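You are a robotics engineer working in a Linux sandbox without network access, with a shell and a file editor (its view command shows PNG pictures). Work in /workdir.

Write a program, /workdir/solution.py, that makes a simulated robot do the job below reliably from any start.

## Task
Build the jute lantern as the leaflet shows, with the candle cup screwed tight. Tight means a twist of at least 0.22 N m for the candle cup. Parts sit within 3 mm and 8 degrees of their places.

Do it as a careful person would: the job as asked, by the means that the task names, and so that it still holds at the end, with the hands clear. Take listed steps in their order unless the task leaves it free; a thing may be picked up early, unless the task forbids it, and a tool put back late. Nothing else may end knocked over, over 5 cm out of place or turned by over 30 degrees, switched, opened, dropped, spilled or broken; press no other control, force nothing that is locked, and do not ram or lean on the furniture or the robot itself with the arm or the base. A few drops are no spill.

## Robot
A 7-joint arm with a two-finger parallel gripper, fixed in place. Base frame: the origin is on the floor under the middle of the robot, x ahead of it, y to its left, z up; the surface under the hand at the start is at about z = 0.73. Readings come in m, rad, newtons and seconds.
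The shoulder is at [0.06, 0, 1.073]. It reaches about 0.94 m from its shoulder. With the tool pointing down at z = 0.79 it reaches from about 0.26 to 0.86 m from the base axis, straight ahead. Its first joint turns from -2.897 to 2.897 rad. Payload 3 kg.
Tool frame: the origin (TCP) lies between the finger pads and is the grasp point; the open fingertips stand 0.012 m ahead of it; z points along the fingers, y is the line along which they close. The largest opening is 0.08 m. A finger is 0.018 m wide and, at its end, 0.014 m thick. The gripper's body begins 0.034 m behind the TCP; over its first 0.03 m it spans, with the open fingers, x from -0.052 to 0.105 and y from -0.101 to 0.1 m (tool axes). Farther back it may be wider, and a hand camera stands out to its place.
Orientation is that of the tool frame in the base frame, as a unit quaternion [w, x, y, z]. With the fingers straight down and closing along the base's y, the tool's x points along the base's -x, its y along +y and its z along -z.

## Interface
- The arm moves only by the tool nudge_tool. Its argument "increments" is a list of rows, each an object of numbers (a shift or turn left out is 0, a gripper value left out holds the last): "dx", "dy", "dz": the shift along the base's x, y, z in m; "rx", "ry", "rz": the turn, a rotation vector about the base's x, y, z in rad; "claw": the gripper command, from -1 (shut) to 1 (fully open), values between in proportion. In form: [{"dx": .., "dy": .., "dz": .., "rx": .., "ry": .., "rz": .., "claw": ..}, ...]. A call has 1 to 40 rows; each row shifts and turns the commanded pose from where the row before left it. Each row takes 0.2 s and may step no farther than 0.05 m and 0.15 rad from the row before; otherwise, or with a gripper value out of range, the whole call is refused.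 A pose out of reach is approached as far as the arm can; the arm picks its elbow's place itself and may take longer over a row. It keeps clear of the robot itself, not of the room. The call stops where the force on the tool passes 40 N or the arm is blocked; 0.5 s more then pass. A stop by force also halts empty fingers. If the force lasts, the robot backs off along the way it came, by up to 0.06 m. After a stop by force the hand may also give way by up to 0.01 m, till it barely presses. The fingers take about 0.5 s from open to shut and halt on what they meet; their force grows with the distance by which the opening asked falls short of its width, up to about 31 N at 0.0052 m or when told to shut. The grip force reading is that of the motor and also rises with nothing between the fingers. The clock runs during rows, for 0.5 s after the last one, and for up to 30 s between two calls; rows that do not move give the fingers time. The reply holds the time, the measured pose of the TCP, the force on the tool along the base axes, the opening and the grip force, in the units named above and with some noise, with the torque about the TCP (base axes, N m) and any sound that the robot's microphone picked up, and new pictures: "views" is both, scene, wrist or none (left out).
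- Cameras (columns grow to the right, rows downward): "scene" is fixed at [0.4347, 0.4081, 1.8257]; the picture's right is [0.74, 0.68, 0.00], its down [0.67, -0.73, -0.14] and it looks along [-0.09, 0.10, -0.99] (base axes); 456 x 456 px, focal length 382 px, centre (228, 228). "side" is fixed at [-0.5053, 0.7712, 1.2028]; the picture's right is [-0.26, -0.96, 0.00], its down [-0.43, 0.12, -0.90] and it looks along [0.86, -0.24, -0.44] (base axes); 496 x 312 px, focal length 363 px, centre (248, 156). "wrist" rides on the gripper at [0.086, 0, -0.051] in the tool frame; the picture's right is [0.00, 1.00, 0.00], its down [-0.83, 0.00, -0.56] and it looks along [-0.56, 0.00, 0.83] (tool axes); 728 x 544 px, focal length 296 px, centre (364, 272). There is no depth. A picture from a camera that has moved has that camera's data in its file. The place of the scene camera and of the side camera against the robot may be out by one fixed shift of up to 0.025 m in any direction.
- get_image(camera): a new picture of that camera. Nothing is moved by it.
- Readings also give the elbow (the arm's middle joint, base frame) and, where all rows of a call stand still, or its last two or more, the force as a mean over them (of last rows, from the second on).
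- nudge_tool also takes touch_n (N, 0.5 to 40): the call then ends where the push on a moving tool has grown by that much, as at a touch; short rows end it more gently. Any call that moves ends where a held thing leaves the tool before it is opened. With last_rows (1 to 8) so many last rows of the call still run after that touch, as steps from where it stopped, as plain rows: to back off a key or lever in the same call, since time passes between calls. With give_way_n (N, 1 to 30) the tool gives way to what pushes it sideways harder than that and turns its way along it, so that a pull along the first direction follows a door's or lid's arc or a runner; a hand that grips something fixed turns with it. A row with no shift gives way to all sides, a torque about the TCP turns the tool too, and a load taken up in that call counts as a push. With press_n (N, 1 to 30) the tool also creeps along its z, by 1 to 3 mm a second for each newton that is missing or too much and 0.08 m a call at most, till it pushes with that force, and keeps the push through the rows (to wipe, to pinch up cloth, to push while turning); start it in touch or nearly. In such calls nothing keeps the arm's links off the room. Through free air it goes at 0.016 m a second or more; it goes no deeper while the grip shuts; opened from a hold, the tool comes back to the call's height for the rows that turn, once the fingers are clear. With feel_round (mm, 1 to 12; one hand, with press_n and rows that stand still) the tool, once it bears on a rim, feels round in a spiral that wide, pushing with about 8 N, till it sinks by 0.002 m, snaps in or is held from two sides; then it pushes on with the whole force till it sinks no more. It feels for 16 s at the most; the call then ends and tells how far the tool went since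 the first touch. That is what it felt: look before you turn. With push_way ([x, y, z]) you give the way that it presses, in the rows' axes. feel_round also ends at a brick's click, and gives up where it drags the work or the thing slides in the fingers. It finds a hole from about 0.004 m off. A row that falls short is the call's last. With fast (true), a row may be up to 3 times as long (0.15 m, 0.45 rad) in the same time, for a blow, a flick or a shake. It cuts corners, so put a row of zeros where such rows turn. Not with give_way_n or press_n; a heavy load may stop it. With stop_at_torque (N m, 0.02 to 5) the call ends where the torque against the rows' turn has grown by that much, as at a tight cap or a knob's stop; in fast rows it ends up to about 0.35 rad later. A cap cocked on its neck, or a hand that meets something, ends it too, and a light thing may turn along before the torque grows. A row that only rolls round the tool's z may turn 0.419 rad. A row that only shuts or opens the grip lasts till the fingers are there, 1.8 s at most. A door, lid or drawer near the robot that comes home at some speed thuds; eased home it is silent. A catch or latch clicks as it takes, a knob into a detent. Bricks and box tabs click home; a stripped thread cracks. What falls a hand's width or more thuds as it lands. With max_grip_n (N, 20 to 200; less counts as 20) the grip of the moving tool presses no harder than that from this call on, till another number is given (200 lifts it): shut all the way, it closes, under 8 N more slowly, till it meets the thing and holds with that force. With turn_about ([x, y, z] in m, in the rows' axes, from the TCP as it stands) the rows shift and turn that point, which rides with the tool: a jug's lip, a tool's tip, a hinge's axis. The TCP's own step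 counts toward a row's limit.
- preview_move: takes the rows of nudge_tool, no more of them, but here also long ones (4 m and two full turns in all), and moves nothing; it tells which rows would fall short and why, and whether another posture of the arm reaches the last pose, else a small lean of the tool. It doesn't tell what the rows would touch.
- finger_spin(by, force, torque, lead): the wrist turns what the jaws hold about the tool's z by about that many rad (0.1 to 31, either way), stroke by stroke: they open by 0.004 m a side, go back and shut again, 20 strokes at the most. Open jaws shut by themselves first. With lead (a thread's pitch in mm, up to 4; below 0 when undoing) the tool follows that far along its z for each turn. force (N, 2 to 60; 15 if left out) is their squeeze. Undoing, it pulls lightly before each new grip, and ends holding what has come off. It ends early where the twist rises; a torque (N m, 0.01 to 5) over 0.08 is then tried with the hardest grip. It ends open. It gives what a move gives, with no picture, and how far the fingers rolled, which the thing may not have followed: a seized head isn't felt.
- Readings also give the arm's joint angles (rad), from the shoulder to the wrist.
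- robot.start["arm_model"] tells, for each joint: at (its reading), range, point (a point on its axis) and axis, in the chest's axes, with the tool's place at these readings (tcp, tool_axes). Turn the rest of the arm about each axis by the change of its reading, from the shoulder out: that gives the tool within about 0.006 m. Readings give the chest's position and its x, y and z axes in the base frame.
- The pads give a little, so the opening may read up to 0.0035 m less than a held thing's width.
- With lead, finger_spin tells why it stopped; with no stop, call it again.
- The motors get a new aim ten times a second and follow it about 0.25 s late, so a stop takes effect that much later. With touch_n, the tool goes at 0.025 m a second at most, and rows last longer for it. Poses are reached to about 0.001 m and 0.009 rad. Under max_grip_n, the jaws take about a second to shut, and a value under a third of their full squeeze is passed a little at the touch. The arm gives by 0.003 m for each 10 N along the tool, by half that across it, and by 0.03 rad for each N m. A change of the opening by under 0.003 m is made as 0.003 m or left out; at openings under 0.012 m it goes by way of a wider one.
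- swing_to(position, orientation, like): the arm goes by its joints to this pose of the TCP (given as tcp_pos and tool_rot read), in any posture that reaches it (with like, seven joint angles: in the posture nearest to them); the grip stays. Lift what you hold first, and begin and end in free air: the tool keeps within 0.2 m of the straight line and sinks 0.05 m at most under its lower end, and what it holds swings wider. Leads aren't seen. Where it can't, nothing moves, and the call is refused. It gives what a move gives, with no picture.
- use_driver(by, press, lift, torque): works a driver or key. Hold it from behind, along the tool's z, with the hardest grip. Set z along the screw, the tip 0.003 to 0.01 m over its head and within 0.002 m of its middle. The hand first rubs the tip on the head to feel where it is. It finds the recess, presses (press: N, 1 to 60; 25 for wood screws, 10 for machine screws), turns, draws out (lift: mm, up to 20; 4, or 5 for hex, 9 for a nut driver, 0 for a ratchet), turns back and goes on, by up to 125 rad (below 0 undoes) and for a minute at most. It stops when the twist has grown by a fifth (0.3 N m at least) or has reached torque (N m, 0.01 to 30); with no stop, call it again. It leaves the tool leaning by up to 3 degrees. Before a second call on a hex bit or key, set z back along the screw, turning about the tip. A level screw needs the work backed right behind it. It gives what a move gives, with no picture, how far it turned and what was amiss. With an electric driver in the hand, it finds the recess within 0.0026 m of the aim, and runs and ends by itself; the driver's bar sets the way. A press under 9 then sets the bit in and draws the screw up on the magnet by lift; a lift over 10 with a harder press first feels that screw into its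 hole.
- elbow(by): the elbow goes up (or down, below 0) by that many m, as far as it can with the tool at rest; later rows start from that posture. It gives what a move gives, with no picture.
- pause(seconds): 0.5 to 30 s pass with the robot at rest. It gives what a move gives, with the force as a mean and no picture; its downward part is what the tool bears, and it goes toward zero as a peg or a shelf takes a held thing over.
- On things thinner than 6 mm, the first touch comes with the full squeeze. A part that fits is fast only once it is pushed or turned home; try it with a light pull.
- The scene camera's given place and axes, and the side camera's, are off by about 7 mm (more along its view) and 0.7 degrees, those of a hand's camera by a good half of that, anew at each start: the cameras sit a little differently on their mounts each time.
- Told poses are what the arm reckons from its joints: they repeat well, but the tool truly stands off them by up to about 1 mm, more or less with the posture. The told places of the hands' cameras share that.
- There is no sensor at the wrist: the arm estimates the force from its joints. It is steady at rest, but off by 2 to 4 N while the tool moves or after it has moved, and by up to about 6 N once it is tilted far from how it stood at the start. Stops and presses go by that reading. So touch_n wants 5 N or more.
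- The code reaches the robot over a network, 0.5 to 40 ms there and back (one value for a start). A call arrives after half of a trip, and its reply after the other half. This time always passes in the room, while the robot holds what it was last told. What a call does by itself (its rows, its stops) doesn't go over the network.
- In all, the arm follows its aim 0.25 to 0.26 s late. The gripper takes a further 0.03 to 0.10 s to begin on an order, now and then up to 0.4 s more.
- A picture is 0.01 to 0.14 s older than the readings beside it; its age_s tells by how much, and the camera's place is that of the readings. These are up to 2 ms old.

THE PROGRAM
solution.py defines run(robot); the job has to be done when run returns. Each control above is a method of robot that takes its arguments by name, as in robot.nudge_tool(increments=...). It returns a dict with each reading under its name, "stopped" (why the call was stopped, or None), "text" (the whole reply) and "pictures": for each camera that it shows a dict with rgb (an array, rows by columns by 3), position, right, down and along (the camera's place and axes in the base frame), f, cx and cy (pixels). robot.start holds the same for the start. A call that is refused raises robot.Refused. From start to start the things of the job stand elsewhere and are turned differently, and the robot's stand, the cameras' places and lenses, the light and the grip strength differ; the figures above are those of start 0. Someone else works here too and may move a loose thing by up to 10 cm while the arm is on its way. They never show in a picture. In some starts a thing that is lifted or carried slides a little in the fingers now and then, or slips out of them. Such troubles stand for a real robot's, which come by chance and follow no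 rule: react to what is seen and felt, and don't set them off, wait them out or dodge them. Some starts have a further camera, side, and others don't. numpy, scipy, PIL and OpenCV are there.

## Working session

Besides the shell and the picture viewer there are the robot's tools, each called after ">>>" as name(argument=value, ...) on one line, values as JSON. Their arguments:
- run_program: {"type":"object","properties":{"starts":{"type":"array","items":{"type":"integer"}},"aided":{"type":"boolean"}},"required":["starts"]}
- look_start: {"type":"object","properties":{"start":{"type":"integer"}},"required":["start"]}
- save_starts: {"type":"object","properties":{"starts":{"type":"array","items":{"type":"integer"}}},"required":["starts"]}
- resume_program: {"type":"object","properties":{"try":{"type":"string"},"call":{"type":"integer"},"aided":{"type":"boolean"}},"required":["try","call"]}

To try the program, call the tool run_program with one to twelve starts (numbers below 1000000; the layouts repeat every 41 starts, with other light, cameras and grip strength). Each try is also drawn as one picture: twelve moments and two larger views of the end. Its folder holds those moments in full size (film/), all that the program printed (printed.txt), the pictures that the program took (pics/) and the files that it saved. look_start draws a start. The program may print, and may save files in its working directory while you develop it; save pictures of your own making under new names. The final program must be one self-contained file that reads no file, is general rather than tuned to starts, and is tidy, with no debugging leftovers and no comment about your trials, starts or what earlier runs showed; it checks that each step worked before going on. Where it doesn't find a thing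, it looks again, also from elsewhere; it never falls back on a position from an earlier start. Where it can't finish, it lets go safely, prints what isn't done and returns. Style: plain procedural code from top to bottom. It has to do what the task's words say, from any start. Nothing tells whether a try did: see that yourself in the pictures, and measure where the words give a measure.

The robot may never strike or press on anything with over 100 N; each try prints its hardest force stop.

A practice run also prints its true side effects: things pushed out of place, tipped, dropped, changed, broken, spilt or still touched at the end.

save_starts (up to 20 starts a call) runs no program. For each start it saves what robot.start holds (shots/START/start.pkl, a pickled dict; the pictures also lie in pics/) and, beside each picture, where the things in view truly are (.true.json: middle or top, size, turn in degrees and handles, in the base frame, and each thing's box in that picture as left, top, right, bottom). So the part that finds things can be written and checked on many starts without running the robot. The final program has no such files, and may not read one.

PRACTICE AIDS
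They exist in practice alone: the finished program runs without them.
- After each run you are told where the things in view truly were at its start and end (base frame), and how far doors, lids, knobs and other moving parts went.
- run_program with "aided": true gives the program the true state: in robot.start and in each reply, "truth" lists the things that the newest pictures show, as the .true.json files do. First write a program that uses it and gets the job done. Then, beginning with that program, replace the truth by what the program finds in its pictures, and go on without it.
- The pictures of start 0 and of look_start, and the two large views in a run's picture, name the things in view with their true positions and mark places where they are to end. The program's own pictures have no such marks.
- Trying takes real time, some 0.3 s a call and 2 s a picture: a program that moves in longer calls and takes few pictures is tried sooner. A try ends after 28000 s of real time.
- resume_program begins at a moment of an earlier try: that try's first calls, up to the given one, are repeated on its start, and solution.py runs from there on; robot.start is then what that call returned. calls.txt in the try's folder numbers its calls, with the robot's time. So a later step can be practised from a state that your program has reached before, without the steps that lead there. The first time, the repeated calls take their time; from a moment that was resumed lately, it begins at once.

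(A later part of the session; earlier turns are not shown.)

```bash
cd /workdir && cat src/50_survey.py src/60_pick.py
```

```text
def look_down(w, point, turn_by, height=0.37):
    """A picture from high over the point, with the hand turned by about this much against the arm."""
    poses = []
    for yaw in side_of(point) + turn_by + np.array([0.0, 0.5, -0.5, 1.0]):
        axes = hand(yaw, -0.35)
        poses.append(frame(point * [1, 1, 0] + UP * (TABLE + height) - 0.03 * heading(yaw) - axes @ w.mount[:3, 3], axes))
    pose = next((pose for pose in poses if strain(pose) < 1), poses[0])
    travel(w, lifted_clear(w, pose, 0.08), 0.08)
    return snap(w)


def below(view):
    return view.camera[:3, 3] * [1, 1, 0] + UP * BOARD


def find_foot(w):
    """Looks for the round foot with its orange rod, first in the middle of the scene camera's view."""
    scene = w.robot.start["pictures"]["scene"]
    eye, along = np.array(scene["position"]), np.array(scene["along"])
    middle = eye + along * (TABLE - eye[2]) / along[2]
    for aside, turn_by in ((0, 0.0), (0, 1.6), (0.2, 0.8), (-0.2, 0.8), (0, 2.8)):
        view = look_down(w, middle + aside * heading(side_of(middle) + np.pi / 2), turn_by, 0.42)
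        found = []
        for pose in scan(view, FOOT, below(view) + UP * (TABLE - BOARD), 0.3, 12):
            pose, edges = fit([view], FOOT.form, pose, [0.004, 0.004, 0.005, 0, 0, 0], (4, 3, 2, 2))
            hue = hue_of(view, apply(pose, FOOT.paint))
            rod = hue_of(view, apply(pose, np.linspace(UP * 0.04, UP * 0.13, 20))) - hue
            if np.linalg.norm(rod - [0.14, 0.18]) < 0.13 and np.linalg.norm(hue - [0.17, 0.25]) < 0.25:
                found.append((edges, pose, hue))
        if found:
            _, pose, w.hue = max(found, key=lambda entry: entry[0])
            w.foot = at_height(pose, TABLE)
            return view
    raise Trouble("the lantern's foot is nowhere to be seen")


def find_lantern_again(w):
    """Finds the half-built lantern from above, in case it has been moved."""
    kind, seat = (FLOOR, w.built[len(RINGS)].pose) if len(w.built) > len(RINGS) else (FOOT, np.eye(4))
    for turn_by in (0.8, 2.4):
        view = look_down(w, w.foot[:3, 3], turn_by)
        known = w.foot @ seat
        for score, pose in spot(w, view, kind, known[:3, 3], 0.12)[:1]:
            if score > 0.25:
                twist = wrap(yaw_of(pose[:3, :3]) - yaw_of(known[:3, :3]), kind.period) if kind.period else 0.0
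                w.foot = upright(pose[:3, 3] * [1, 1, 0] + UP * TABLE, yaw_of(w.foot[:3, :3]) + twist)
                return


def get_bearings(w, kind):
    """Finds the foot, the camera's exact seat and the leaflet."""
    views = [find_foot(w)]
    centre, side = w.foot[:3, 3], side_of(w.foot[:3, 3])
    for aside, turn_by in ((0.18, 0.0), (-0.18, 0.6)):
        views.append(look_down(w, centre + aside * heading(side + np.pi / 2), turn_by))
    for turn_by, back, rise in ((-1, 0.05, 0.06), (0, 0, 0.04), (1, 0.05, 0.06), (1.9, 0, 0.04), (2.8, 0.05, 0.06)):
        pose = frame(centre + UP * (STUD + rise) + back * heading(side + turn_by), hand(side + turn_by))
        travel(w, lifted_clear(w, pose, 0.08), 0.08)
        views.append(snap(w))
    points = calibrate(w, views, centre + UP * 0.02)
    w.foot, edges = fit(views[3:], kind.form, w.foot, [0.01, 0.01, 0.0005, 0, 0, 0], (12, 8, 5, 3, 2, 1.5, 1))
    if edges < 0.15:
        raise Trouble("the foot is not where it seemed to be")
    w.foot, _ = fit(views[3:], kind.form, w.foot, [0.003, 0.003, 0.0005, 0, 0, 0], (5, 3, 2, 1.5, 1, 1), [0.002] * 3 + [0.004] * 3)
    w.mount = np.linalg.inv(views[3].tool) @ views[3].camera
    find_leaflet(w, points)


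def find_leaflet(w, points):
    """Fits the leaflet's slope to the points that stand high behind the foot; it also tells how the table runs."""
    w.depth = heading(side_of(w.foot[:3, 3]))
    points = points[(points[:, 2] > TABLE + 0.04) & (points[:, 2] < TABLE + 0.3) & ((points - w.foot[:3, 3]) @ w.depth > 0.1)]
    best, dice = points[:0], np.random.default_rng(0)
    for _ in range(400 * (len(points) > 30)):
        a, b, c = dice.choice(points, 3)
        normal = unit(np.cross(b - a, c - a))
        flat = points[np.abs((points - a) @ normal) < 0.004]
        if 0.25 < abs(normal[2]) < 0.8 and len(flat) > len(best):
            best = flat
    if len(best) > 25:
        normal = np.linalg.svd(best - best.mean(0), full_matrices=False)[2][2]
        w.depth = unit(-normal * [1, 1, 0] * np.sign(normal[2]))
        along = np.cross(UP, w.depth)
        rise = np.cross(along, normal) / np.cross(along, normal)[2]
        low, high = np.percentile((best - best.mean(0)) @ along, [1, 99])
        w.leaflet = np.array([best.mean(0) + along * u + rise * (z - best[:, 2].mean())
                              for u in np.arange(low - 0.07, high + 0.07, 0.012) for z in np.arange(TABLE, 1.0, 0.01)])


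SURE = 0.33


def judge(w, views, kind, pose):
    """Fits a part to all the pictures that show it, and scores the find."""
    rim = apply(pose, kind.form.edges[::4, 0])
    views = [view for view in views if np.hypot(*(below(view) - pose[:3, 3])[:2]) < 0.3
             and in_sight(view, project(view, rim)).mean() > 0.8]
    if not views:
        return thing(kind, pose, 0.0)
    score, pose = rate(w, views, kind, pose)
    return thing(kind, pose, score * 0.7 ** (len(views) < 2) * (pose[2, 3] > TABLE - 0.004))


def trust(w, item):
    """A find's score, lowered for each time that the hand has gone to that place in vain."""
    return item.score * 0.4 ** sum(other.kind is item.kind and overlap(item, other) for other in w.mistaken)


def overlap(first, second):
    """Whether two things would have to stand in each other's place."""
    spots = [apply(item.pose, item.kind.paint[::3] if item.kind is PANEL else [[0, 0, 0]]) for item in (first, second)]
    room = sum(0.008 if item.kind is PANEL else item.kind.radius for item in (first, second))
    return np.linalg.norm(spots[0][:, None, :2] - spots[1][:, :2], axis=2).min() < room - 0.004


def askew(view, kind, pose, rises):
    """Poses that look much like this one in the picture: leaning to all sides, and higher or lower."""
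    top = apply(pose, UP * kind.face)
    sight = view.camera[:3, 3] - top
    leans = [np.zeros(3)] + [0.2 * heading(k * np.pi / 3) for k in range(6)]
    return [frame(top + sight * rise / sight[2], pose[:3, :3] @ turn(lean)) @ frame(-UP * kind.face)
            for rise in rises for lean in leans]


def rummage(w, views, kind, least, places=None):
    """A slow search for a part that may lean or rest on something, on the boards or near the given places.

    Gives a list that holds the likeliest find, if that has the least score.
    """
    def unbuilt(pose):
        return not any(item.kind is kind and np.linalg.norm(item.pose[:3, 3] - pose[:3, 3]) < 0.02 for item in built(w))

    leads = [(score, view, pose) for view in views for place in places or [below(view)]
             for score, pose in spot(w, view, kind, place, 0.05 if places else 0.25, 20) if unbuilt(pose)]
    found = [judge(w, views, kind, guess) for _, view, pose in sorted(leads, key=lambda lead: -lead[0])[:8]
             for guess in askew(view, kind, pose, (-0.008, 0, 0.008, 0.016))]
    return sorted((item for item in found if item.score > least and unbuilt(item.pose)), key=lambda item: -trust(w, item))[:1]


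def sort_out(w, views):
    """The loose parts that these pictures show. The plainest kinds come first and are masked for the others."""
    items = rummage(w, views, FALLEN, 0.42) if PARTS[len(w.built)] is PANEL else []
    for kind in (FLOOR, ROOF, CUP, RED, YELLOW, CANDLE, WHITE, BROWN, PANEL, DISC):
        count = sum(other is kind for other in PARTS[len(w.built):])
        bare = [without(view, items) for view in views if count]
        poses = [pose for view in bare for score, pose in spot(w, view, kind, below(view), 0.25, 7 + 3 * count)
                 if score > 0.15]
        for item in sorted((judge(w, bare, kind, pose) for pose in poses), key=lambda item: -trust(w, item)):
            free = not any(overlap(item, other) for other in [thing(FOOT, w.foot)] + items)
            if count and free and item.score > 0.15 and item.pose[2, 3] < BOARD + 0.012:
                items.append(thing(kind, item.pose, trust(w, item)))
                count -= 1
    return items


def survey(w, wanted):
    """Gives a loose part of this kind. Until it is sure of one, it looks over both boards, then farther round."""
    def sure():
        return [item for kind in [wanted] + [FALLEN] * (wanted is PANEL) for item in w.loose
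                if item.kind is kind and item.score > SURE]

    along, views = np.cross(UP, w.depth), []
    for stops in (((-0.38, 0, 0.8), (-0.25, 0, 2.4), (0.25, 0, 0.8), (0.38, 0, 2.4)),
                  ((0.3, 0.08, 2.9), (0.3, -0.1, 0), (0, -0.1, 1.6), (-0.3, -0.1, 0), (-0.3, 0.08, 2.9)),
                  ((-0.55, 0, 1.6), (0, 0.08, 2.9), (0.55, 0, 1.6))):
        if not sure():
            for aside, back, turn_by in stops:
                view = look_down(w, w.foot[:3, 3] + aside * along + back * w.depth, turn_by)
                views.append(without(view, built(w)))
            w.loose = sort_out(w, views)
    if sure():
        return sure()[0]
    w.loose = [item for item in w.loose if item.kind is not wanted]
    for item in rummage(w, [without(view, [item for item in w.loose if item.score > SURE]) for view in views], wanted, 0.15):
        return item
    raise Trouble(f"no {wanted.name} is to be seen")


# ---------------------------------------------------------------- taking a part

RAISING = (0.0, -0.7, 0.025)


def grasp(kind, yaw, pitch, along):
    """The tool's pose in a part's frame when it holds the part, this far along x from its middle."""
    axes = hand(yaw, pitch)
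    return frame([along, 0, kind.grip - 0.008 + 0.009 * abs(np.sin(pitch))] - 0.008 * axes[:, 2], axes)


def grasps(kind):
    """The ways to hold a part, as yaw, pitch and place along it."""
    if kind is LAID:
        return [RAISING]
    flat = kind is PANEL or kind is FALLEN
    yaws = np.arange(0, 6.28, np.pi if flat else np.pi / 4 if kind is FLOOR else np.pi / 12)
    return [(yaw, pitch, along) for along in ((0, 0.025, -0.025) if flat else (0,))
            for pitch in (0, -0.2, 0.2, -0.35, 0.35, -0.5, 0.5, -0.65) for yaw in yaws]


def crowding(tool, opening, points):
    """How badly the hand lacks room; above 1 it is out of the question."""
    lowest = min(apply(tool, corners(*box))[:, 2].min() for box in BODY)
    room = min(clearance(tool, opening, points), lowest - BOARD)
    return 20 * max(0, 0.01 - room) + 150 * max(0, 0.003 - room)


def plan_grip(w, item):
    """The best way to hold a part, upright if there is room and reach: the tool's pose in its frame, and the opening."""
    kind, best = item.kind, (9, None, None)
    points = obstacles(w, item.pose[:3, 3], but=item)
    for yaw, pitch, along in grasps(kind):
        hold = grasp(kind, yaw, pitch, along)
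        for spare in (0.008,) if kind is FLOOR else (0.016, 0.008):
            opening = min(0.08, kind.width + spare)
            cost = strain(item.pose @ hold) + 0.6 * abs(pitch) + 0.5 * max(pitch, 0) - 5 * spare
            cost += (0.15 + (kind is CUP)) * bool(pitch) + 0.4 * (kind is PANEL and along != 0)
            if cost < best[0]:
                cost += crowding(item.pose @ hold, opening, points)
                best = min(best, (cost, hold, opening), key=lambda entry: entry[0])
    if best[0] > 1.9:
        raise Trouble(f"the hand has no room to take the {kind.name}")
    return best[1:]


def facing(w, axes, point, distance, slant):
    """The tool's pose from which the camera sees the point at this distance, slant off the fingers' direction."""
    return frame(point - axes @ (w.mount[:3, 3] + distance * np.array([-np.sin(slant), 0, np.cos(slant)])), axes)


def top_first(view, pose):
    """A lying panel's pose, turned so that x runs to its top, where the winding leaves a dark gap."""
    strip = np.array([[x, y, 0.006] for x in (0.0275, 0.0285, 0.0295) for y in np.linspace(-0.022, 0.022, 20)])
    return min(pose, pose @ upright([0, 0, 0], np.pi), key=lambda pose: sample(view.rgb, project(view, apply(pose, strip))).mean())


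def examine(w, item):
    """Measures a part from close by, and the pegs round it. Ends just over it; gives the grip and its opening."""
    kind = item.kind
    hold, opening = plan_grip(w, item)
    pose = facing(w, (item.pose @ hold)[:3, :3], apply(item.pose, UP * kind.face), 0.09 + 1.3 * kind.radius, 0.25)
    travel(w, lifted_clear(w, pose, 0.08), 0.08)
    first = snap(w)
    found = spot(w, first, kind, item.pose[:3, 3], 0.02, 3) + [rate(w, [first], kind, item.pose, (6, 4, 2, 1.5, 1))]
    score, pose = max(found, key=lambda entry: entry[0])
    if score < 0.12:
        raise Trouble(f"the {kind.name} is not where it was seen")
    item.pose = top_first(first, pose) if kind is FALLEN or kind is LAID else pose
    bare = without(first, w.loose)
    pegs = spot(w, bare, PEG, at_height(item.pose, BOARD)[:3, 3], kind.radius + 0.04, 8)
    w.fixed += [thing(PEG, pose) for score, pose in pegs if score > 0.3]
    hold, opening = plan_grip(w, item)
    travel(w, lifted_clear(w, shifted(item.pose @ hold, UP * (kind.height - kind.grip + 0.035)), opening), opening)
    slack = [0.003, 0.003, 0.003, 0.05, 0.05, 0.05 * bool(kind.period)]
    views = [first, snap(w)]
    fits = [fit(views, kind.form, guess, slack, (6, 4, 3, 2, 1.5, 1, 1)) for guess in askew(first, kind, item.pose, [0])]
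    item.pose, edges = max(fits, key=lambda entry: entry[1] + 0.04 * (entry is fits[0]))
    if edges < 0.3:
        raise Trouble(f"the {kind.name} does not look right from close by")
    if np.linalg.norm(lean_of(item.pose[:3, 2])) < 0.04:
        pivot = apply(item.pose, UP * kind.face)
        item.pose = upright(pivot - UP * kind.face, yaw_of(item.pose[:3, :3]))
    return hold, opening


def close_on(w, kind, opening):
    for squeeze in kind.squeezes:
        if -0.0015 < kind.width - grip(w, kind.width - squeeze) < kind.give and w.reply["finger_force"] > 3:
            return
        grip(w, opening)
    raise Trouble(f"the fingers did not close on the {kind.name}")


def straddle(w, item, hold, opening):
    """Lowers the open fingers round the part; if they touch something, again a little to either side."""
    kind, up = item.kind, item.pose[:3, 2]
    for aside in 0, 0.0015, -0.0015:
        goal = item.pose @ hold @ frame([0, aside, 0])
        go(w, shifted(goal, up * (kind.height - kind.grip + 0.02)), step=0.01)
        if feel(w, shifted(goal, up * 0.005), 0.003) and feel(w, goal) or w.tool[2, 3] < goal[2, 3] + 0.0025:
            return
    w.fixed += [thing(PEG, frame(apply(w.tool, [0, side * (opening / 2 + 0.007), 0.012]) - UP * PEG.height))
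                for side in (-1, 1)]
    raise Trouble(f"the fingers touched something beside the {kind.name}")


def take(w, item):
    """Grips a loose part and lifts it off its place."""
    kind = item.kind
    try:
        hold, opening = examine(w, item)
        straddle(w, item, hold, opening)
        before = np.linalg.inv(w.tool) @ item.pose
        close_on(w, kind, opening)
    except Trouble:
        w.mistaken.append(item)
        raise
    w.loose = [other for other in w.loose if other is not item]
    w.taken.append(item)
    before[1, 3] -= apply(before, UP * (kind.grip - 0.005))[1]
    w.held = SimpleNamespace(kind=kind, pose=before, width=w.width, home=item.pose)
    seen, w.held.edges = in_fingers(snap(w), kind, before)
    w.held.pose = sideways_from(seen, kind, before)
    w.held.bias = np.linalg.inv(seen) @ w.held.pose
    go(w, shifted(w.tool, UP * 0.025), step=0.005)


def in_fingers(view, kind, guess):
    """Fits the held part from this guess: its pose in the tool's frame, and the share of its edges found."""
    form = kind.form
    if kind is PANEL:  # seen edge on, and standing out in front of the fingers
        form, view = EDGE_ON, SimpleNamespace(**{**vars(view), "free": np.ones_like(view.free)})
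    slack = [0.001, 0.001, 0.001, 0.02, 0.02, 0.03 * bool(kind.period)]
    pose, edges = fit([view], form, view.tool @ guess, slack, (5, 3, 2, 1.5, 1, 1))
    return np.linalg.inv(view.tool) @ pose, edges


def sideways_from(seen, kind, known):
    """The known pose, with what one picture tells well taken from the seen one: the shift and turns sideways."""
    axes = turn(turn_of(seen[:3, :3] @ known[:3, :3].T) * [kind is PANEL, 0, 1]) @ known[:3, :3]
    top = apply(known, UP * kind.face) * [1, 0, 1] + apply(seen, UP * kind.face) * [0, 1, 0]
    return frame(top - axes[:, 2] * kind.face, axes)


def check_grip(w, view):
    """Measures how the part sits in the fingers, and searches for it there if it has slid."""
    held, kind = w.held, w.held.kind
    last = held.pose @ np.linalg.inv(held.bias)
    seen, edges = in_fingers(view, kind, last)
    if edges < 0.85 * held.edges:
        for down in np.arange(0, 0.013, 0.0025):
            for ahead, tilt in ((0, 0), (0.003, 0), (-0.003, 0), (0, 0.1), (0, -0.1)):
                other, more = in_fingers(view, kind, frame([ahead, 0, down], turn([0, tilt, 0])) @ last)
                if more > edges + 0.08:
                    seen, edges = other, more
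    if edges < 0.5 * held.edges:
        raise Trouble(f"the {kind.name} sits badly in the fingers")
    seen = seen @ held.bias
    top = apply(held.pose, UP * kind.face)
    slide = np.cross(apply(seen, UP * kind.face) - top, unit(top - w.mount[:3, 3]))[1]
    tilt = turn_of(seen[:3, :3] @ held.pose[:3, :3].T)[1]
    held.pose = seen if abs(slide) > 0.0008 or abs(tilt) > 0.03 else sideways_from(seen, kind, held.pose)


def let_go(w):
    """Opens the fingers and draws the hand off upwards."""
    kind, w.held = w.held.kind, None
    grip(w, kind.width + 0.007)
    go(w, shifted(w.tool, UP * (kind.height - kind.grip + 0.03)), step=0.01)


def spiral(count, spacing):
    """Level shifts that cover a spot evenly, from its middle outwards."""
    return [heading(2.4 * k) * spacing * 0.56 * np.sqrt(k + 1) * (k > 0) for k in range(count)]


def insert(w, goal, mouth, depth, tries):
    """Lowers the tool to the goal; where the part catches, it rises a little and tries the next of these changes.

    The narrow way begins mouth over the goal; the part is in when it is less than depth over the goal.
    """
    for change in tries:
        aim = frame(goal[:3, 3] + change[:3, 3], change[:3, :3] @ goal[:3, :3])
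        move(w, at_height(aim, max(w.tool[2, 3] + 0.002, goal[2, 3] + mouth + 0.002)), 0.002)
        if feel(w, aim, 0.0012) or w.tool[2, 3] < goal[2, 3] + depth:
            return
    raise Trouble(f"the {w.held.kind.name} does not go in")


def carry_over(w, poses, *next_holds):
    """Carries the held part over the pose that best suits the hand, now and for the next holds.

    Gives that pose and the tool's pose for it.
    """
    def cost(pose):
        points = obstacles(w, pose[:3, 3])
        return sum(strain(pose @ hold) + abs(stretch(pose @ hold) - 0.5) + crowding(pose @ hold, 0.08, points)
                   for hold in holds)

    holds = [np.linalg.inv(w.held.pose), *next_holds]
    pose = min(poses, key=cost)
    travel(w, shifted(pose @ holds[0], UP * 0.03))
    return pose, pose @ holds[0]


def set_down(w, poses, *next_holds):
    pose, goal = carry_over(w, poses, *next_holds)
    feel(w, shifted(goal, -UP * 0.003))
    let_go(w)
    return pose


def homes(w, kind):
    """The places on the boards from which parts of this kind have been taken."""
    return [upright(item.pose[:3, 3] * [1, 1, 0] + UP * BOARD, yaw_of(item.pose[:3, :3]))
            for item in w.taken if item.kind is kind and item.pose[2, 3] < BOARD + 0.004]


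def stand_up(w, item):
    """Lays a fallen panel where the floor stood, grips it there at a slant, and swings it into an empty rack."""
    take(w, item)
    take(w, thing(LAID, set_down(w, turns(homes(w, FLOOR)[0][:3, 3], 24), grasp(LAID, *RAISING))))
    on_end = frame([0, 0.0035, 0.045], turn([0, 0, np.pi / 2]) @ turn([0, -np.pi / 2, 0]))
    pose, goal = carry_over(w, [rack @ way @ on_end for rack in homes(w, PANEL) for way in turns([0, 0, 0], 2)])
    tries = [frame(pose[:3, 2] * 0.001 * shift) for shift in sorted(range(-6, 7), key=abs)]
    insert(w, shifted(goal, -UP * 0.002), 0.014, 0.006, tries)
    w.held = None
    grip(w, 0.08)
    go(w, w.tool @ frame([0, 0, -0.05]), step=0.01)
    return thing(PANEL, pose @ np.linalg.inv(on_end))


def pick(w, kind):
    item = survey(w, kind)
    take(w, stand_up(w, item) if item.kind is FALLEN else item)
```

```bash
cd /workdir && cat src/70_place.py src/90_run.py; cat build.sh; cat dev/debug.py
```

```text
# ---------------------------------------------------------------- putting a part on the lantern

def locate(w, views):
    """Measures where the lantern stands: by its floor once that is on, before by its rod and top ring."""
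    parts = built(w)
    views = [without(view, parts[len(RINGS) + 1:] + ([thing(w.held.kind, view.tool @ w.held.pose)] if w.held else []))
             for view in views]
    if len(parts) > len(RINGS):
        seat = w.built[len(RINGS)].pose
        pose, edges = max((fit(views, FLOOR.form, w.foot @ upright([0, 0, 0], yaw) @ seat,
                               [0.002, 0.002, 0.001, 0.003, 0.003, 0.02], (5, 3, 2, 1.5, 1, 1))
                           for yaw in (0, 0.08, -0.08, -0.16, -0.24)), key=lambda entry: entry[1])
        pose = pose @ np.linalg.inv(seat)
    else:
        stack = BASE + sum(item.kind.height for item in parts)
        rod = [(0.0069, stack + 0.002, SHOULDER - 0.001)] * 2 * (stack < SHOULDER - 0.01)
        form = shape(ring(0.0647, 0.022)[::4], ring(0.0021, STUD), ring(0.0061, SHOULDER), light=0.4,
                     barrels=rod + [(0.0029, TENON + 0.001, STUD - 0.002)] * 4)
        pose, edges = fit(views, form, w.foot, [0.002, 0.002, 0.001, 0.002, 0.002, 0], (5, 3, 2, 1.5, 1, 1))
    if edges < 0.2:
        raise Trouble("the lantern is not where it was")
    w.foot = pose


def measure_tenon(w):
    """Turns the foot's frame so that it is square with the tenon."""
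    top, side, views = apply(w.foot, UP * TENON), side_of(w.foot[:3, 3]), []
    for yaw in side + np.arange(8) * np.pi / 16 - 0.2:
        travel(w, frame(top + 0.04 * heading(yaw) + UP * 0.002, hand(yaw)), 0.08)
        views.append(snap(w))
    locate(w, views)
    w.foot = max((fit(views, SQUARE, w.foot @ upright([0, 0, 0], yaw), [0.0002, 0.0002, 0.0002, 0, 0, 0.1], (2, 1.5, 1, 1))
                  for yaw in np.arange(0, np.pi / 2, 0.13)), key=lambda entry: entry[1])[0]


def line_up(w, seats, gap, near):
    """Brings the held part over the handiest of its seats (poses in the foot's frame) and measures both.

    They are measured gap apart and end near apart. Gives the seat and the tool's pose for it. The floor hides the
    rod from the camera, so with it in the hand it is only checked that the lantern stands where it was measured.
    """
    def tool_for(seat):
        return w.foot @ seat @ np.linalg.inv(w.held.pose)

    seat = w.aim = min(seats, key=lambda seat: strain(tool_for(seat)))
    over = shifted(tool_for(seat), UP * gap)
    aside = 0.1 if w.held.kind is FLOOR else 0.06
    travel(w, within_reach(shifted(over, -aside * unit(over[:3, 0] * [1, 1, 0]))))
    first = snap(w)
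    go(w, over, step=0.015)
    second = snap(w)
    check_grip(w, second)
    if w.held.kind is not FLOOR:
        locate(w, [first, second])
    elif not shows(w, first, WHITE, built(w)[-1].pose):
        raise Trouble("the lantern is not where it was")
    for height in gap, near:
        go(w, shifted(tool_for(seat), UP * height), step=0.005)
    return seat, tool_for(seat)


def shows(w, view, kind, pose):
    """Whether the picture shows the part within 3 mm of this pose."""
    play = 0.0002 if any(kind is other for other in RINGS + [CUP]) else 0.001
    found, edges = fit([view], kind.form, pose, [play, play, 0.002, 0.01, 0.01, 0.03 * bool(kind.period)], (4, 3, 2, 1.5, 1))
    return (edges > 0.28 and likeness(w, view, kind, found) > (0.07 if kind is DISC or kind is CUP else 0.5)
            and np.linalg.norm(apply(found, UP * kind.face) - apply(pose, UP * kind.face)) < 0.003)


def look_at(w, kind, pose, yaw, distance):
    """A picture of a part's place on the lantern, with the camera looking towards yaw."""
    top = apply(pose, UP * kind.face)
    travel(w, lifted_clear(w, facing(w, hand(yaw), top, distance, 0.6), 0.08, [thing(kind, pose)]), 0.08)
    return snap(w)


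def is_seated(w, kind, seat):
    """Looks, from up to three sides, whether the part is on its seat."""
    pose, side = w.foot @ seat, side_of(w.foot[:3, 3])
    return any(shows(w, look_at(w, kind, pose, yaw, 0.17), kind, pose)
               for yaw in (yaw_of(w.tool[:3, :3] @ FLIP), side, side + 1.6))


def stuck_on_lantern(w, kind, seat):
    """A list with the part in it, if it has stayed on the lantern beside or above its seat."""
    pose, side = w.foot @ seat, side_of(w.foot[:3, 3])
    views = [look_at(w, kind, pose, side + turn_by, 0.22) for turn_by in (2.0, 1.0, 0.0, -1.0)]
    places = [apply(pose, UP * rise) for rise in np.arange(0, max(0.02, TENON - seat[2, 3]), 0.016)]
    return [item for item in rummage(w, views, kind, 0.42, places) if all(shows(w, view, kind, item.pose) for view in views)]


def confirm(w, kind, seat):
    if not is_seated(w, kind, seat):
        raise Trouble(f"the {kind.name} is not on its seat")
    w.built.append(thing(kind, seat))


def thread_ring(w, kind):
    """Takes a drum or disc as far down the rod as the hand can follow, and lets it slide home."""
    pick(w, kind)
    height = BASE + sum(item.kind.height for item in w.built)
    seat, goal = line_up(w, turns(UP * height, 16), STUD - height + 0.03, STUD - height + 0.004)
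    lowest = max(goal[2, 3], apply(w.foot, UP * STUD)[2] - 0.03)
    mouth = goal[2, 3] + SHOULDER - height - lowest
    insert(w, at_height(goal, lowest), mouth, mouth - 0.005, [frame(shift) for shift in spiral(12, 0.0012)])
    let_go(w)
    confirm(w, kind, seat)


def fit_floor(w, kind):
    measure_tenon(w)
    pick(w, kind)
    seat, goal = line_up(w, turns(UP * SHOULDER, 4), 0.06, STUD - SHOULDER + 0.004)
    tries = [upright(shift, yaw) for yaw in (0, 0.06, -0.06) for shift in spiral(12, 0.0006)]
    insert(w, shifted(goal, -UP * 0.002), TENON - SHOULDER + 0.002, 0.005, tries)
    let_go(w)
    confirm(w, kind, seat)


def set_cup(w, kind):
    """Stands the cup on the start of the stud's thread."""
    pick(w, kind)
    seat, goal = line_up(w, turns(UP * (TENON + 0.0045), 16), 0.045, 0.013)
    insert(w, shifted(goal, -UP * 0.004), 0.011, 0.007, [frame(shift) for shift in spiral(12, 0.0012)])
    let_go(w)
    confirm(w, kind, seat)


def straddle_cup(w, turn_by):
    """Brings the open fingers round the cup, upright and centred on the stud."""
    centre = apply(w.foot, UP * (TENON + CUP.grip + 0.002))
    pose = frame(centre, hand(side_of(centre) + turn_by))
    if np.linalg.norm(w.tool[:3, 3] - centre) > 0.01:
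        travel(w, shifted(pose, UP * 0.04), 0.06)
        locate(w, [snap(w)])
        pose[:2, 3] = apply(w.foot, UP * TENON)[:2]
    go(w, pose, step=0.012, opening=0.06)


def tighten_cup(w, kind):
    """Spins the cup down its thread until the twist rises, and draws it tight."""
    seat, start = upright(UP * TENON), yaw_of(w.foot[:3, :3])
    for _ in range(9):
        straddle_cup(w, 0.8)
        if take_reply(w, w.robot.finger_spin(by=6.3, force=20, torque=0.3, lead=1.0))["stopped"]:
            go(w, shifted(w.tool, UP * 0.035), step=0.01, opening=0.06)
            if is_seated(w, kind, seat) and draw_tight(w, start):
                w.built[-1].pose = seat
                return
    raise Trouble("the candle cup does not come tight")


def draw_tight(w, start):
    """Turns the cup on until the whole lantern turns with it, which takes well over the twist asked for."""
    straddle_cup(w, 2.0)
    grip(w, 0.0)
    for _ in range(10):
        locate(w, [snap(w)])
        missing = 0.16 - wrap(start - yaw_of(w.foot[:3, :3]))
        if missing < 0:
            break
        follow(w, [frame(w.tool[:3, 3], turn(-UP * angle) @ w.tool[:3, :3]) for angle in np.arange(0.05, missing + 0.11, 0.05)])
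    grip(w, 0.06)
    go(w, shifted(w.tool, UP * 0.035), step=0.01)
    return missing < 0


def set_candle(w, kind):
    pick(w, kind)
    seat, goal = line_up(w, turns(UP * (TENON + 0.0115), 16), 0.04, 0.019)
    insert(w, shifted(goal, -UP * 0.003), 0.016, 0.007, [frame(shift) for shift in spiral(15, 0.001)])
    let_go(w)
    confirm(w, kind, seat)


def set_panel(w, kind):
    pick(w, kind)
    side = (0, 2, 1, 3)[sum(item.kind is PANEL for item in w.built)] * np.pi / 2
    place = heading(side) * SLOT + UP * (SHOULDER + 0.0055)
    seat, goal = line_up(w, [upright(place, side + way * np.pi / 2) for way in (-1, 1)], 0.1, 0.019)
    insert(w, shifted(goal, -UP * 0.003), 0.016, 0.007, [frame(shift) for shift in spiral(25, 0.0007)])
    let_go(w)
    confirm(w, kind, seat)


def set_roof(w, kind):
    pick(w, kind)
    seat, goal = line_up(w, turns(UP * (SHOULDER + 0.0955 - 0.008), 4), 0.04, 0.015)
    insert(w, shifted(goal, -UP * 0.003), 0.012, 0.007, [frame(shift) for shift in spiral(12, 0.002)])
    let_go(w)
    confirm(w, kind, seat)


# ---------------------------------------------------------------- the job

STEPS = ([("find", FOOT, get_bearings)] + [("thread", kind, thread_ring) for kind in RINGS]
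         + [("fit", FLOOR, fit_floor), ("put on", CUP, set_cup), ("tighten", CUP, tighten_cup), ("put in", CANDLE, set_candle)]
         + [("slot in", PANEL, set_panel)] * 4 + [("put on", ROOF, set_roof)])


def free_hand(w):
    """Sets down what the hand holds, opens it and takes it up out of the way."""
    if w.held:
        feel(w, shifted(w.tool, UP * 0.04))
        set_down(w, [w.held.home])
    grip(w, min(0.08, w.width + 0.01))
    feel(w, within_reach(at_height(w.tool, max(w.tool[2, 3] + 0.01, 1.03))), 0.005)


def recover(w, kind):
    """Gets ready for another attempt, with everything to be looked for afresh; tells if the part is on its seat."""
    if w.held:
        w.aim = None
    free_hand(w)
    w.loose = []
    if kind is not FOOT:
        find_lantern_again(w)
    if w.aim is not None:
        if is_seated(w, kind, w.aim):
            w.built.append(thing(kind, w.aim))
            return True
        w.loose = stuck_on_lantern(w, kind, w.aim)
        w.aim = w.aim if w.loose else None
    return False


def see_through(w, kind, step):
    """Does a step, and tries it again if it goes wrong; tells whether it is done."""
    w.aim = None
    for attempt in range(8):
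        try:
            if not (attempt and recover(w, kind)):
                step(w, kind)
            return True
        except Trouble as trouble:
            print(f"Setback: {trouble}.")
    return False


def build(w):
    while w.done < len(STEPS) and see_through(w, *STEPS[w.done][1:]):
        w.done += 1


def run(robot):
    w = SimpleNamespace(robot=robot, done=0, held=None, aim=None, built=[], loose=[], fixed=[], taken=[], mistaken=[],
                        leaflet=np.zeros((0, 3)), foot=frame([0, 0, 0]))
    picture = take_reply(w, robot.start)["pictures"]["wrist"]
    w.mount = w.told_mount = np.linalg.inv(w.tool) @ frame(picture["position"], camera_axes(picture))
    build(w)
    try:
        free_hand(w)
    except Trouble as trouble:
        print(f"The hand is not clear, because {trouble}.")
    undone = [f"{verb} the {kind.name}" for verb, kind, _ in STEPS[w.done:]]
    print(f"Not done: {', '.join(undone)}." if undone else "The lantern is built.")
#!/bin/bash
# build.sh            dev build
# build.sh final      clean build
# build.sh RUN CALL [experiment.py]   dev build that resumes
cd /workdir
if [ "$1" = final ]; then cat src/*.py > solution.py; exit; fi
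cat src/*.py dev/debug.py > solution.py
if [ -n "$2" ]; then python - "$1" "$2" >> solution.py <<'P'
import pickle,sys,base64,zlib
d=pickle.load(open(sys.argv[1]+'/dev.pkl','rb')); c=int(sys.argv[2])
s=d['states'].get(c) or [v for v in d['views'] if v['call']==c][0]['state']
print('RESUME=(%d,%r)'%(c,base64.b64encode(zlib.compress(s)).decode()))
P
fi
if [ -n "$3" ]; then cat $3 >> solution.py; fi


# ================================================================ development hooks
import pickle, base64, time, zlib, traceback
np.set_printoptions(suppress=True, linewidth=200, precision=4)
D = SimpleNamespace(calls=0, views=[], log=open('log.txt', 'w'), truth={}, fits=[], t0=time.time())
KINDS = {k.name: k for k in (FOOT, BROWN, RED, YELLOW, WHITE, DISC, FLOOR, CUP, CANDLE, PANEL, ROOF, PEG, FALLEN, LAID)}
def mm(v): return np.round(np.array(v) * 1000, 1).tolist()
def log(*a):
    print(f'[{D.calls} v{len(D.views)}]', *a, file=D.log); D.log.flush()
class P(pickle.Pickler):
    def persistent_id(s, o):
        if isinstance(o, SimpleNamespace) and hasattr(o, 'paint') and KINDS.get(o.name) is o: return o.name
class U(pickle.Unpickler):
    def persistent_load(s, n): return KINDS[n]
def dumps(o):
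    import io; b = io.BytesIO(); P(b).dump(o); return b.getvalue()
def loads(b):
    import io; return U(io.BytesIO(b)).load()
def state(w): return dumps({k: v for k, v in vars(w).items() if k not in ('robot', 'reply')})
class Counting:
    def __init__(s, r): s.r = r; s.start = r.start; s.Refused = r.Refused
    def __getattr__(s, n):
        f = getattr(s.r, n)
        def g(**k):
            D.calls += 1; r = f(**k)
            if r.get('heard'): log('HEARD', r['heard'])
            if n != 'nudge_tool' and 'tcp_pos' in r: log(n, k if n != 'swing_to' else '', r['stopped'], r['tcp_pos'], r.get('fingers rolled'), np.round(r['joint angles'], 2))
            elif r['stopped'] and 'stop_at_torque' not in k: log('  stop', r['stopped'][:60] if 'changed by' not in r['stopped'] else '', r['tcp_pos'], r['force'], r['grip_width'])
            if r.get('truth') and r.get('pictures'): D.truth = r['truth']['things'] if isinstance(r['truth'], dict) else r['truth']
            return r
        return g
_snap = snap
def snap(w):
    v = _snap(w)
    D.views.append(dict(jpg=cv2.imencode('.png', v.rgb.astype(np.uint8))[1], tool=v.tool, camera=v.camera, f=v.f, centre=v.centre,
                        free=cv2.imencode('.png', v.free)[1], width=w.width, by=traceback.extract_stack()[-2].name, state=state(w), truth=D.truth, call=D.calls))
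    return v
_fit = fit
def fit(*a, **k):
    r = _fit(*a, **k); D.fits.append(r); return r
_like = likeness
def likeness(*a):
    D.like = _like(*a); return D.like
def near(name, p):
    T = [t for t in D.truth if name.split()[-1] in t['name']]
    if not T: return None
    t = min(T, key=lambda t: np.linalg.norm(np.array(t['centre']) - p))
    return t
def err(kind, pose):
    c = apply(pose, UP * kind.height / 2); t = near(kind.name, c)
    if not t: return ''
    return 'err %s yaw %.1f' % (mm(c - t['centre']), np.degrees(wrap(yaw_of(pose[:3, :3]) - np.radians(t['yaw']), kind.period or 1e-9)))
def hook(name, after=None, before=None):
    f = globals()[name]
    def g(w, *a, **k):
        b = before(w, *a) if before else None
        try: r = f(w, *a, **k)
        except Trouble as e:
            log('TROUBLE in', name, e, 'last fit', round(D.fits[-1][1], 2) if D.fits else ''); raise
        if after and after(w, r, b, *a): log(name, after(w, r, b, *a))
        return r
    globals()[name] = g
E_ = lambda n=1: 'e=%.2f' % max(f[1] for f in D.fits[-n:])
hook('get_bearings', lambda w, r, b, k: f"{E_()} foot {mm(w.foot[:3,3])} mount {mm((np.linalg.inv(w.told_mount)@w.mount)[:3,3])} depth {np.degrees(bearing(w.depth)):.1f} leaflet {len(w.leaflet)}")
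hook('survey', lambda w, r, b, k: '' if b == D.calls else ' '.join(f"{i.kind.name.split()[0] if 'drum' in i.kind.name else i.kind.name.split()[-1]}{np.round(i.pose[:2,3]*1000).astype(int).tolist()}".replace(' ','')+'%d'%(100*i.score) for i in w.loose), lambda w, k: D.calls)
hook('examine', lambda w, r, b, i: f"{i.kind.name} {E_(7)} at {mm(i.pose[:3,3])} lean {np.degrees(np.linalg.norm(lean_of(i.pose[:3,2]))):.1f} {err(i.kind,i.pose)} pitch {np.degrees(np.arccos(min(1,-r[0][2,2]))):.0f} open {r[1]:.3f} wrist {wrist_angle(w.tool):.1f} room {mm(clearance(i.pose@r[0],r[1],obstacles(w,i.pose[:3,3],but=i)))}")
hook('take', lambda w, r, b, k: f"{E_()} bias {mm(w.held.bias[:3,3])} width {mm(w.width)} f {w.reply['finger_force']} inhand {mm(w.held.pose[:3,3])} j {np.round(w.reply['joint angles'],1)}")
def _cg(w, r, b, v):
    best = max(D.fits[b[1]:], key=lambda e: e[1]); s = np.linalg.inv(v.tool) @ best[0] @ w.held.bias; k = w.held.kind
    return f"e={best[1]:.2f} n={len(D.fits)-b[1]} slide {mm(apply(s,UP*k.face)-apply(b[0],UP*k.face))} twist {np.degrees(turn_of(s[:3,:3]@b[0][:3,:3].T)).round(1)} {err(k,v.tool@w.held.pose)}"
hook('check_grip', _cg, lambda w, v: (w.held.pose.copy(), len(D.fits)))
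hook('locate', lambda w, r, b, v: f"{E_(5 if len(w.built) > 7 else 1)} top {mm(apply(w.foot,UP*TENON))} moved {mm(apply(w.foot,UP*TENON)-apply(b,UP*TENON))} yaw {np.degrees(yaw_of(w.foot[:3,:3])):.1f} lean {np.degrees(lean_of(w.foot[:3,2])[:2]).round(2)}", lambda w, v: w.foot.copy())
hook('measure_tenon', lambda w, r, b: f"yaw {np.degrees(yaw_of(w.foot[:3,:3])):.1f} true {(near('foot',w.foot[:3,3]) or {}).get('yaw')}")
hook('insert', lambda w, r, b, g, *a: f"calls {D.calls-b} off {mm(w.tool[:3,3]-g[:3,3])} F {w.reply['force']}", lambda w, *a: D.calls)
hook('is_seated', lambda w, r, b, k, s, *a: f"{r} {k.name} views {len(D.views)-b} like {D.like:.2f} {E_()} off {mm(apply(D.fits[-1][0],UP*k.face)-apply(w.foot@s,UP*k.face))} {err(k,w.foot@s)} t={w.reply['t']:.0f} real={time.time()-D.t0:.0f}", lambda w, *a: len(D.views))
hook('draw_tight', lambda w, r, b, s: f"{r} turned {np.degrees(s-yaw_of(w.foot[:3,:3])):.1f} {[(t['name'][-4:],t['yaw']) for t in D.truth if t['name'][-4:] in (' cup','loor','foot')]}")
hook('find_lantern_again', lambda w, r, b: f'{mm(w.foot[:3,3])}')
hook('set_down', lambda w, r, b, *a: f"{mm(r[:3,3])} F {w.reply['force']} j {np.round(w.reply['joint angles'],1)}")
hook('rummage', lambda w, r, b, v, k, *a: f"{k.name} " + ' '.join('%.2f@%s lean %.0f' % (i.score, mm(i.pose[:3,3]), np.degrees(np.linalg.norm(lean_of(i.pose[:3,2])))) for i in sorted(r, key=lambda i: -i.score)[:1]) + ' .')
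STATES = {}
def _step(f):
    def g(w, kind):
        STATES[D.calls] = state(w); log('=====', w.done, kind.name); return f(w, kind)
    return g
STEPS = [(v, k, _step(globals()[f.__name__])) for v, k, f in STEPS]
_run = run
def run(robot):
    robot = Counting(robot)
    try:
        if 'RESUME' in globals():
            D.calls = RESUME[0]; w = SimpleNamespace(**loads(zlib.decompress(base64.b64decode(RESUME[1]))), robot=robot); w.done = getattr(w, 'done', len(w.built) + 1 + (len(w.built) > 8)); take_reply(w, robot.start); w.taken = getattr(w, 'taken', [])
            globals().get('experiment', build)(w)
        else: _run(robot)
    except Exception: print(traceback.format_exc()[-100:]); log(traceback.format_exc()[-100:] if 'Trouble' in traceback.format_exc()[-150:] else traceback.format_exc()[-900:])
    finally: pickle.dump(dict(views=D.views, states=STATES), open('dev.pkl', 'wb'))
hook('grip', lambda w, r, b, o: f"to {mm(o)} width {mm(r)} f {w.reply['finger_force']} F {w.reply['force']}" if o < 0.002 and (r > 0.06 or r < 0.002) else '')
hook('stuck_on_lantern', lambda w, r, b, *a: f'{len(r)} .')
```

```bash
cd /workdir && cat dev/x.py; ls dev; ls runs | tail -30; cat dev/t_turns.py; cat dev/sum.py
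```

```text
def experiment(w):
    def rel():
        snap(w); T = {t['name'][-4:]: t for t in D.truth}
        return T['loor']['yaw'], T[' cup']['yaw'] - T['loor']['yaw']
    def nudge(rows): return take_reply(w, w.robot.nudge_tool(increments=rows))
    grip(w, 0.06); f0, r0 = rel(); r0 += 217
    for n in range(6):
        straddle_cup(w, 0.8)
        if 'twist' in (take_reply(w, w.robot.finger_spin(by=6.3, force=20, torque=0.3, lead=1.0))['stopped'] or ''): break
    for k in range(3):
        straddle_cup(w, 2.0); grip(w, 0.0); f, r = rel(); log('gripped', f - f0, (r0 - r) % 360, w.reply['force'])
        nudge([{'dz': -0.001}] * 2 + [{}])
        for n in range(10):
            T = [nudge([{'rz': -0.05, 'dz': -0.000008}])['ft_torque'][2] for _ in range(3)]
            f, r = rel(); log('floor', wrap(f - f0, 360), 'past', (r0 - r) % 360, 'T %.2f' % np.mean(T), 'Fz', w.reply['force'][2])
            if abs(wrap(f - f0, 360)) > 25: break
        grip(w, 0.06)
        if abs(wrap(f - f0, 360)) > 25: break
collect.py
debug.py
ds.py
env.py
feet.pkl
geo.py
inject.py
lib.py
lib2.py
mounts.pkl
sum.py
t_cal.py
t_col.py
t_f2.py
t_find.py
t_foot.py
t_g2.py
t_leaf.py
t_m.py
t_peg.py
t_rum.py
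t_ten.py
t_turns.py
t_v.py
tile.py
vis.py
x.py
x_drop.py
x_drop2.py
x_res.py
zoom.py
032_start5
032_start7
033_start1
033_start12
033_start15
033_start2
033_start5
033_start8
034_start1
035_start5
036_start12
037_start12
038_start12
039_start12
040_start12
041_start12
042_start12
043_start41
043_start47
043_start52
043_start54
043_start58
043_start60
044_start60
045_start60
046_start60
047_start60
048_start60
049_start47
050_start47
import sys; sys.path.insert(0,'/workdir/dev')
from env import *
for r in sorted(sum([glob.glob('/workdir/runs/%s*'%a) for a in sys.argv[1:]],[])):
    try: D=pickle.load(open(r+'/dev.pkl','rb'))['views']
    except Exception: continue
    L=[]
    for d in D:
        T={t['name'][-4:]:t for t in d['truth']}
        if ' cup' in T and 'loor' in T and T[' cup']['centre'][2]>0.89 and np.linalg.norm(np.array(T[' cup']['centre'][:2])-T['loor']['centre'][:2])<0.003 and T[' cup']['centre'][2]<0.904:
            L.append((d['by'],T[' cup']['yaw'],T['loor']['yaw'],T.get('foot',{}).get('yaw'),T[' cup']['centre'][2]))
    if len(L)<3: continue
    a=L[0]; sp=[l for l in L if l[4]<0.9]
    if not sp: continue
    f=lambda b:wrap((a[1]-a[2])-(b[1]-b[2])-60,360)+60
    print(r.split('/')[-1],'past 4 turns: after spin %d, end %d'%(f(sp[0]),f(sp[-1])),'floor turned',wrap(sp[-1][2]-a[2],360),'z',a[4],sp[-1][4])
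import sys,glob,re
for d in sorted(glob.glob('/workdir/runs/%s*'%sys.argv[1])):
    L=open(d+'/log.txt').read().split('\n'); out=[]; step=''
    for l in L:
        if '=====' in l: step=l.split('=====')[1].split()[0]
        m=re.search(r'insert calls (\d+)',l)
        if m and int(m.group(1))>3: out.append('%s:%dhops'%(step,(int(m.group(1))-2)//2))
        if 'TROUBLE' in l and not re.search('in (take|draw_tight)',l) or 'in take' in l and ('fingers' in l): out.append('%s:%s T(%s)'%(step,l.split(']')[0][1:],l.split('TROUBLE in ')[1][:60]))
        if 'HEARD' in l: out.append('%s:%s %s'%(step,l.split(']')[0][1:],l.split('HEARD')[1][:25]))
        if 'check_grip' in l and 'n=1 ' not in l and 'TROUBLE' not in l: out.append('%s:%s'%(step,l.split('check_grip')[1].replace('  ',' ')))
        if 'passed its limit' in l: out.append(step+':40N')
        if 'draw_tight' in l and 'TROUBLE' not in l: out.append(l.split('] ',1)[1][:28])
        if 'is_seated' in l and 'views 1' not in l: out.append(step+':'+l.split('is_seated')[1][:50])
        if 'Traceback' in l or 'Error' in l: out.append(l)
    print(d.split('/')[-1],'; '.join(out))
```

```bash
cd /workdir && for r in runs/050_* runs/049_*; do echo == $r; tail -n 45 $r/log.txt | cut -c1-200; done
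```

```text
== runs/050_start47
[433 v1] finger_spin {'by': 6.3, 'force': 20, 'torque': 0.3, 'lead': 1.0} None [0.5647, 0.1199, 0.9067] 6.301 [ 0.04  0.17  0.19  2.33 -0.04  0.65 -0.75]
[435 v1] finger_spin {'by': 6.3, 'force': 20, 'torque': 0.3, 'lead': 1.0} None [0.5644, 0.1196, 0.9062] 6.301 [ 0.04  0.17  0.18  2.33 -0.04  0.64 -0.75]
[437 v1] finger_spin {'by': 6.3, 'force': 20, 'torque': 0.3, 'lead': 1.0} the twist at the wrist rose to the torque asked for [0.5644, 0.1197, 0.9073] 3.368 [ 0.    0.17  0.23  2.33 -0.07  0.65 -1.23]
[440 v2] gripped 0.0 79.0 [-0.1, -0.1, -0.1]
[445 v3] floor 0.0 past 87.0 T 0.12 Fz 4.9
[449 v4] floor 0.0 past 96.0 T 0.12 Fz 5.6
[453 v5] floor 0.0 past 104.0 T -0.02 Fz 6.3
[457 v6] floor 0.0 past 113.0 T -0.07 Fz 8.2
[461 v7] floor 0.0 past 122.0 T -0.05 Fz 6.5
[465 v8] floor 0.0 past 130.0 T -0.02 Fz 4.0
[469 v9] floor 0.0 past 139.0 T -0.00 Fz 9.2
[473 v10] floor 0.0 past 147.0 T 0.05 Fz 6.4
[477 v11] floor 0.0 past 156.0 T -0.03 Fz 5.5
[481 v12] floor 0.0 past 164.0 T 0.07 Fz 5.7
[485 v13] gripped 0.0 164.0 [-4.8, -0.8, 9.2]
[490 v14] floor 0.0 past 172.0 T -0.07 Fz 9.1
[494 v15] floor 0.0 past 181.0 T -0.04 Fz 6.9
[498 v16] floor 0.0 past 189.0 T -0.03 Fz 8.0
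[502 v17] floor 0.0 past 198.0 T 0.03 Fz 8.6
[506 v18] floor 0.0 past 205.0 T 0.30 Fz 5.5
[510 v19] floor -6.0 past 205.0 T 0.64 Fz 4.2
[514 v20] floor -14.0 past 204.0 T 0.50 Fz 4.5
[518 v21] floor -22.0 past 204.0 T 0.42 Fz 5.1
[522 v22] floor -29.0 past 205.0 T 0.51 Fz 4.8
== runs/049_start47
[293 v2] locate e=0.85 top [564.5, 119.7, 885.3] moved [-0.2, 0.3, 0.1] yaw 86.5 lean [-0.12  0.03]
[295 v2] finger_spin {'by': 6.3, 'force': 20, 'torque': 0.3, 'lead': 1.0} the force on the tool passed its limit at 40 N (the readings are from after the stop); the commanded pose is now the measured 
[298 v3] gripped 0.0 320.0 [0.2, 0.3, 1.3]
[303 v4] floor 0.0 past 329.0 T -0.06 [-0.04, -0.06, -0.09] F [-2.5, -0.5, 6.0]
[307 v5] floor 0.0 past 337.0 T -0.12 [-0.06, -0.11, -0.19] F [-3.8, -0.2, 6.3]
[311 v6] floor 0.0 past 346.0 T -0.02 [-0.07, 0.0, 0.01] F [-3.2, -0.1, 5.7]
[315 v7] floor 0.0 past 355.0 T 0.01 [0.0, -0.05, 0.09] F [-1.8, -0.5, 5.1]
[319 v8] floor 0.0 past 3.0 T 0.00 [0.08, -0.05, -0.02] F [-2.1, -0.8, 7.2]
[323 v9] floor 0.0 past 12.0 T 0.10 [0.07, 0.06, 0.16] F [-2.9, 0.1, 6.4]
[327 v10] floor 0.0 past 20.0 T 0.11 [0.09, 0.12, 0.12] F [-6.2, -2.2, 6.1]
[331 v11] floor 0.0 past 29.0 T 0.02 [0.06, -0.01, 0.02] F [-5.6, -1.8, 6.4]
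[335 v12] floor 0.0 past 37.0 T 0.08 [0.07, 0.15, 0.02] F [-4.9, -2.8, 7.2]
[339 v13] floor 0.0 past 46.0 T -0.04 [-0.11, -0.05, 0.03] F [-4.6, -1.8, 7.2]
[343 v14] gripped 0.0 46.0 [-1.3, -1.2, 0.9]
[348 v15] floor 0.0 past 54.0 T 0.15 [0.14, 0.12, 0.19] F [-2.0, 1.0, 6.1]
[352 v16] floor 0.0 past 63.0 T 0.03 [0.08, 0.03, -0.01] F [-1.9, -1.0, 5.6]
[356 v17] floor 0.0 past 72.0 T -0.07 [-0.11, -0.02, -0.08] F [-1.9, -0.3, 4.7]
[360 v18] floor 0.0 past 80.0 T 0.04 [0.0, 0.01, 0.1] F [-2.6, 0.4, 7.1]
[364 v19] floor 0.0 past 89.0 T -0.08 [-0.17, -0.05, -0.01] F [-1.0, -0.4, 5.8]
[368 v20] floor 0.0 past 97.0 T 0.05 [-0.03, 0.0, 0.19] F [-2.6, -1.0, 6.0]
[372 v21] floor 0.0 past 105.0 T 0.05 [0.1, 0.0, 0.04] F [-2.2, -0.5, 5.7]
[376 v22] floor 0.0 past 114.0 T -0.02 [-0.02, -0.08, 0.05] F [-2.5, -1.9, 5.5]
[380 v23] floor 0.0 past 123.0 T 0.04 [0.08, 0.08, -0.03] F [-2.3, -0.8, 6.2]
[384 v24] floor 0.0 past 131.0 T -0.05 [-0.15, -0.01, 0.02] F [-1.6, -0.5, 3.6]
[388 v25] gripped 0.0 131.0 [0.9, -0.3, 2.3]
[393 v26] floor 0.0 past 140.0 T -0.08 [-0.03, -0.11, -0.1] F [-1.7, -0.2, 6.8]
[397 v27] floor 0.0 past 148.0 T -0.03 [0.05, 0.02, -0.15] F [-1.1, -0.5, 5.4]
[401 v28] floor 0.0 past 157.0 T -0.11 [-0.09, -0.13, -0.1] F [-1.7, -0.3, 5.0]
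[405 v29] floor 0.0 past 165.0 T -0.10 [-0.06, -0.19, -0.06] F [-3.1, -0.1, 5.6]
[409 v30] floor 0.0 past 174.0 T -0.03 [-0.09, -0.06, 0.05] F [-2.0, -2.0, 5.7]
[413 v31] floor 0.0 past 183.0 T -0.20 [-0.24, -0.08, -0.28] F [-2.6, -0.7, 6.0]
[417 v32] floor 0.0 past 191.0 T -0.20 [-0.08, -0.21, -0.3] F [-2.5, -1.6, 6.0]
[421 v33] floor 0.0 past 200.0 T -0.17 [-0.26, -0.11, -0.14] F [-1.7, -0.5, 4.5]
[425 v34] floor 0.0 past 208.0 T -0.02 [-0.23, 0.04, 0.13] F [-2.5, -0.4, 7.0]
[429 v35] floor 0.0 past 217.0 T -0.01 [-0.04, 0.03, -0.03] F [-2.2, -1.3, 6.4]
```

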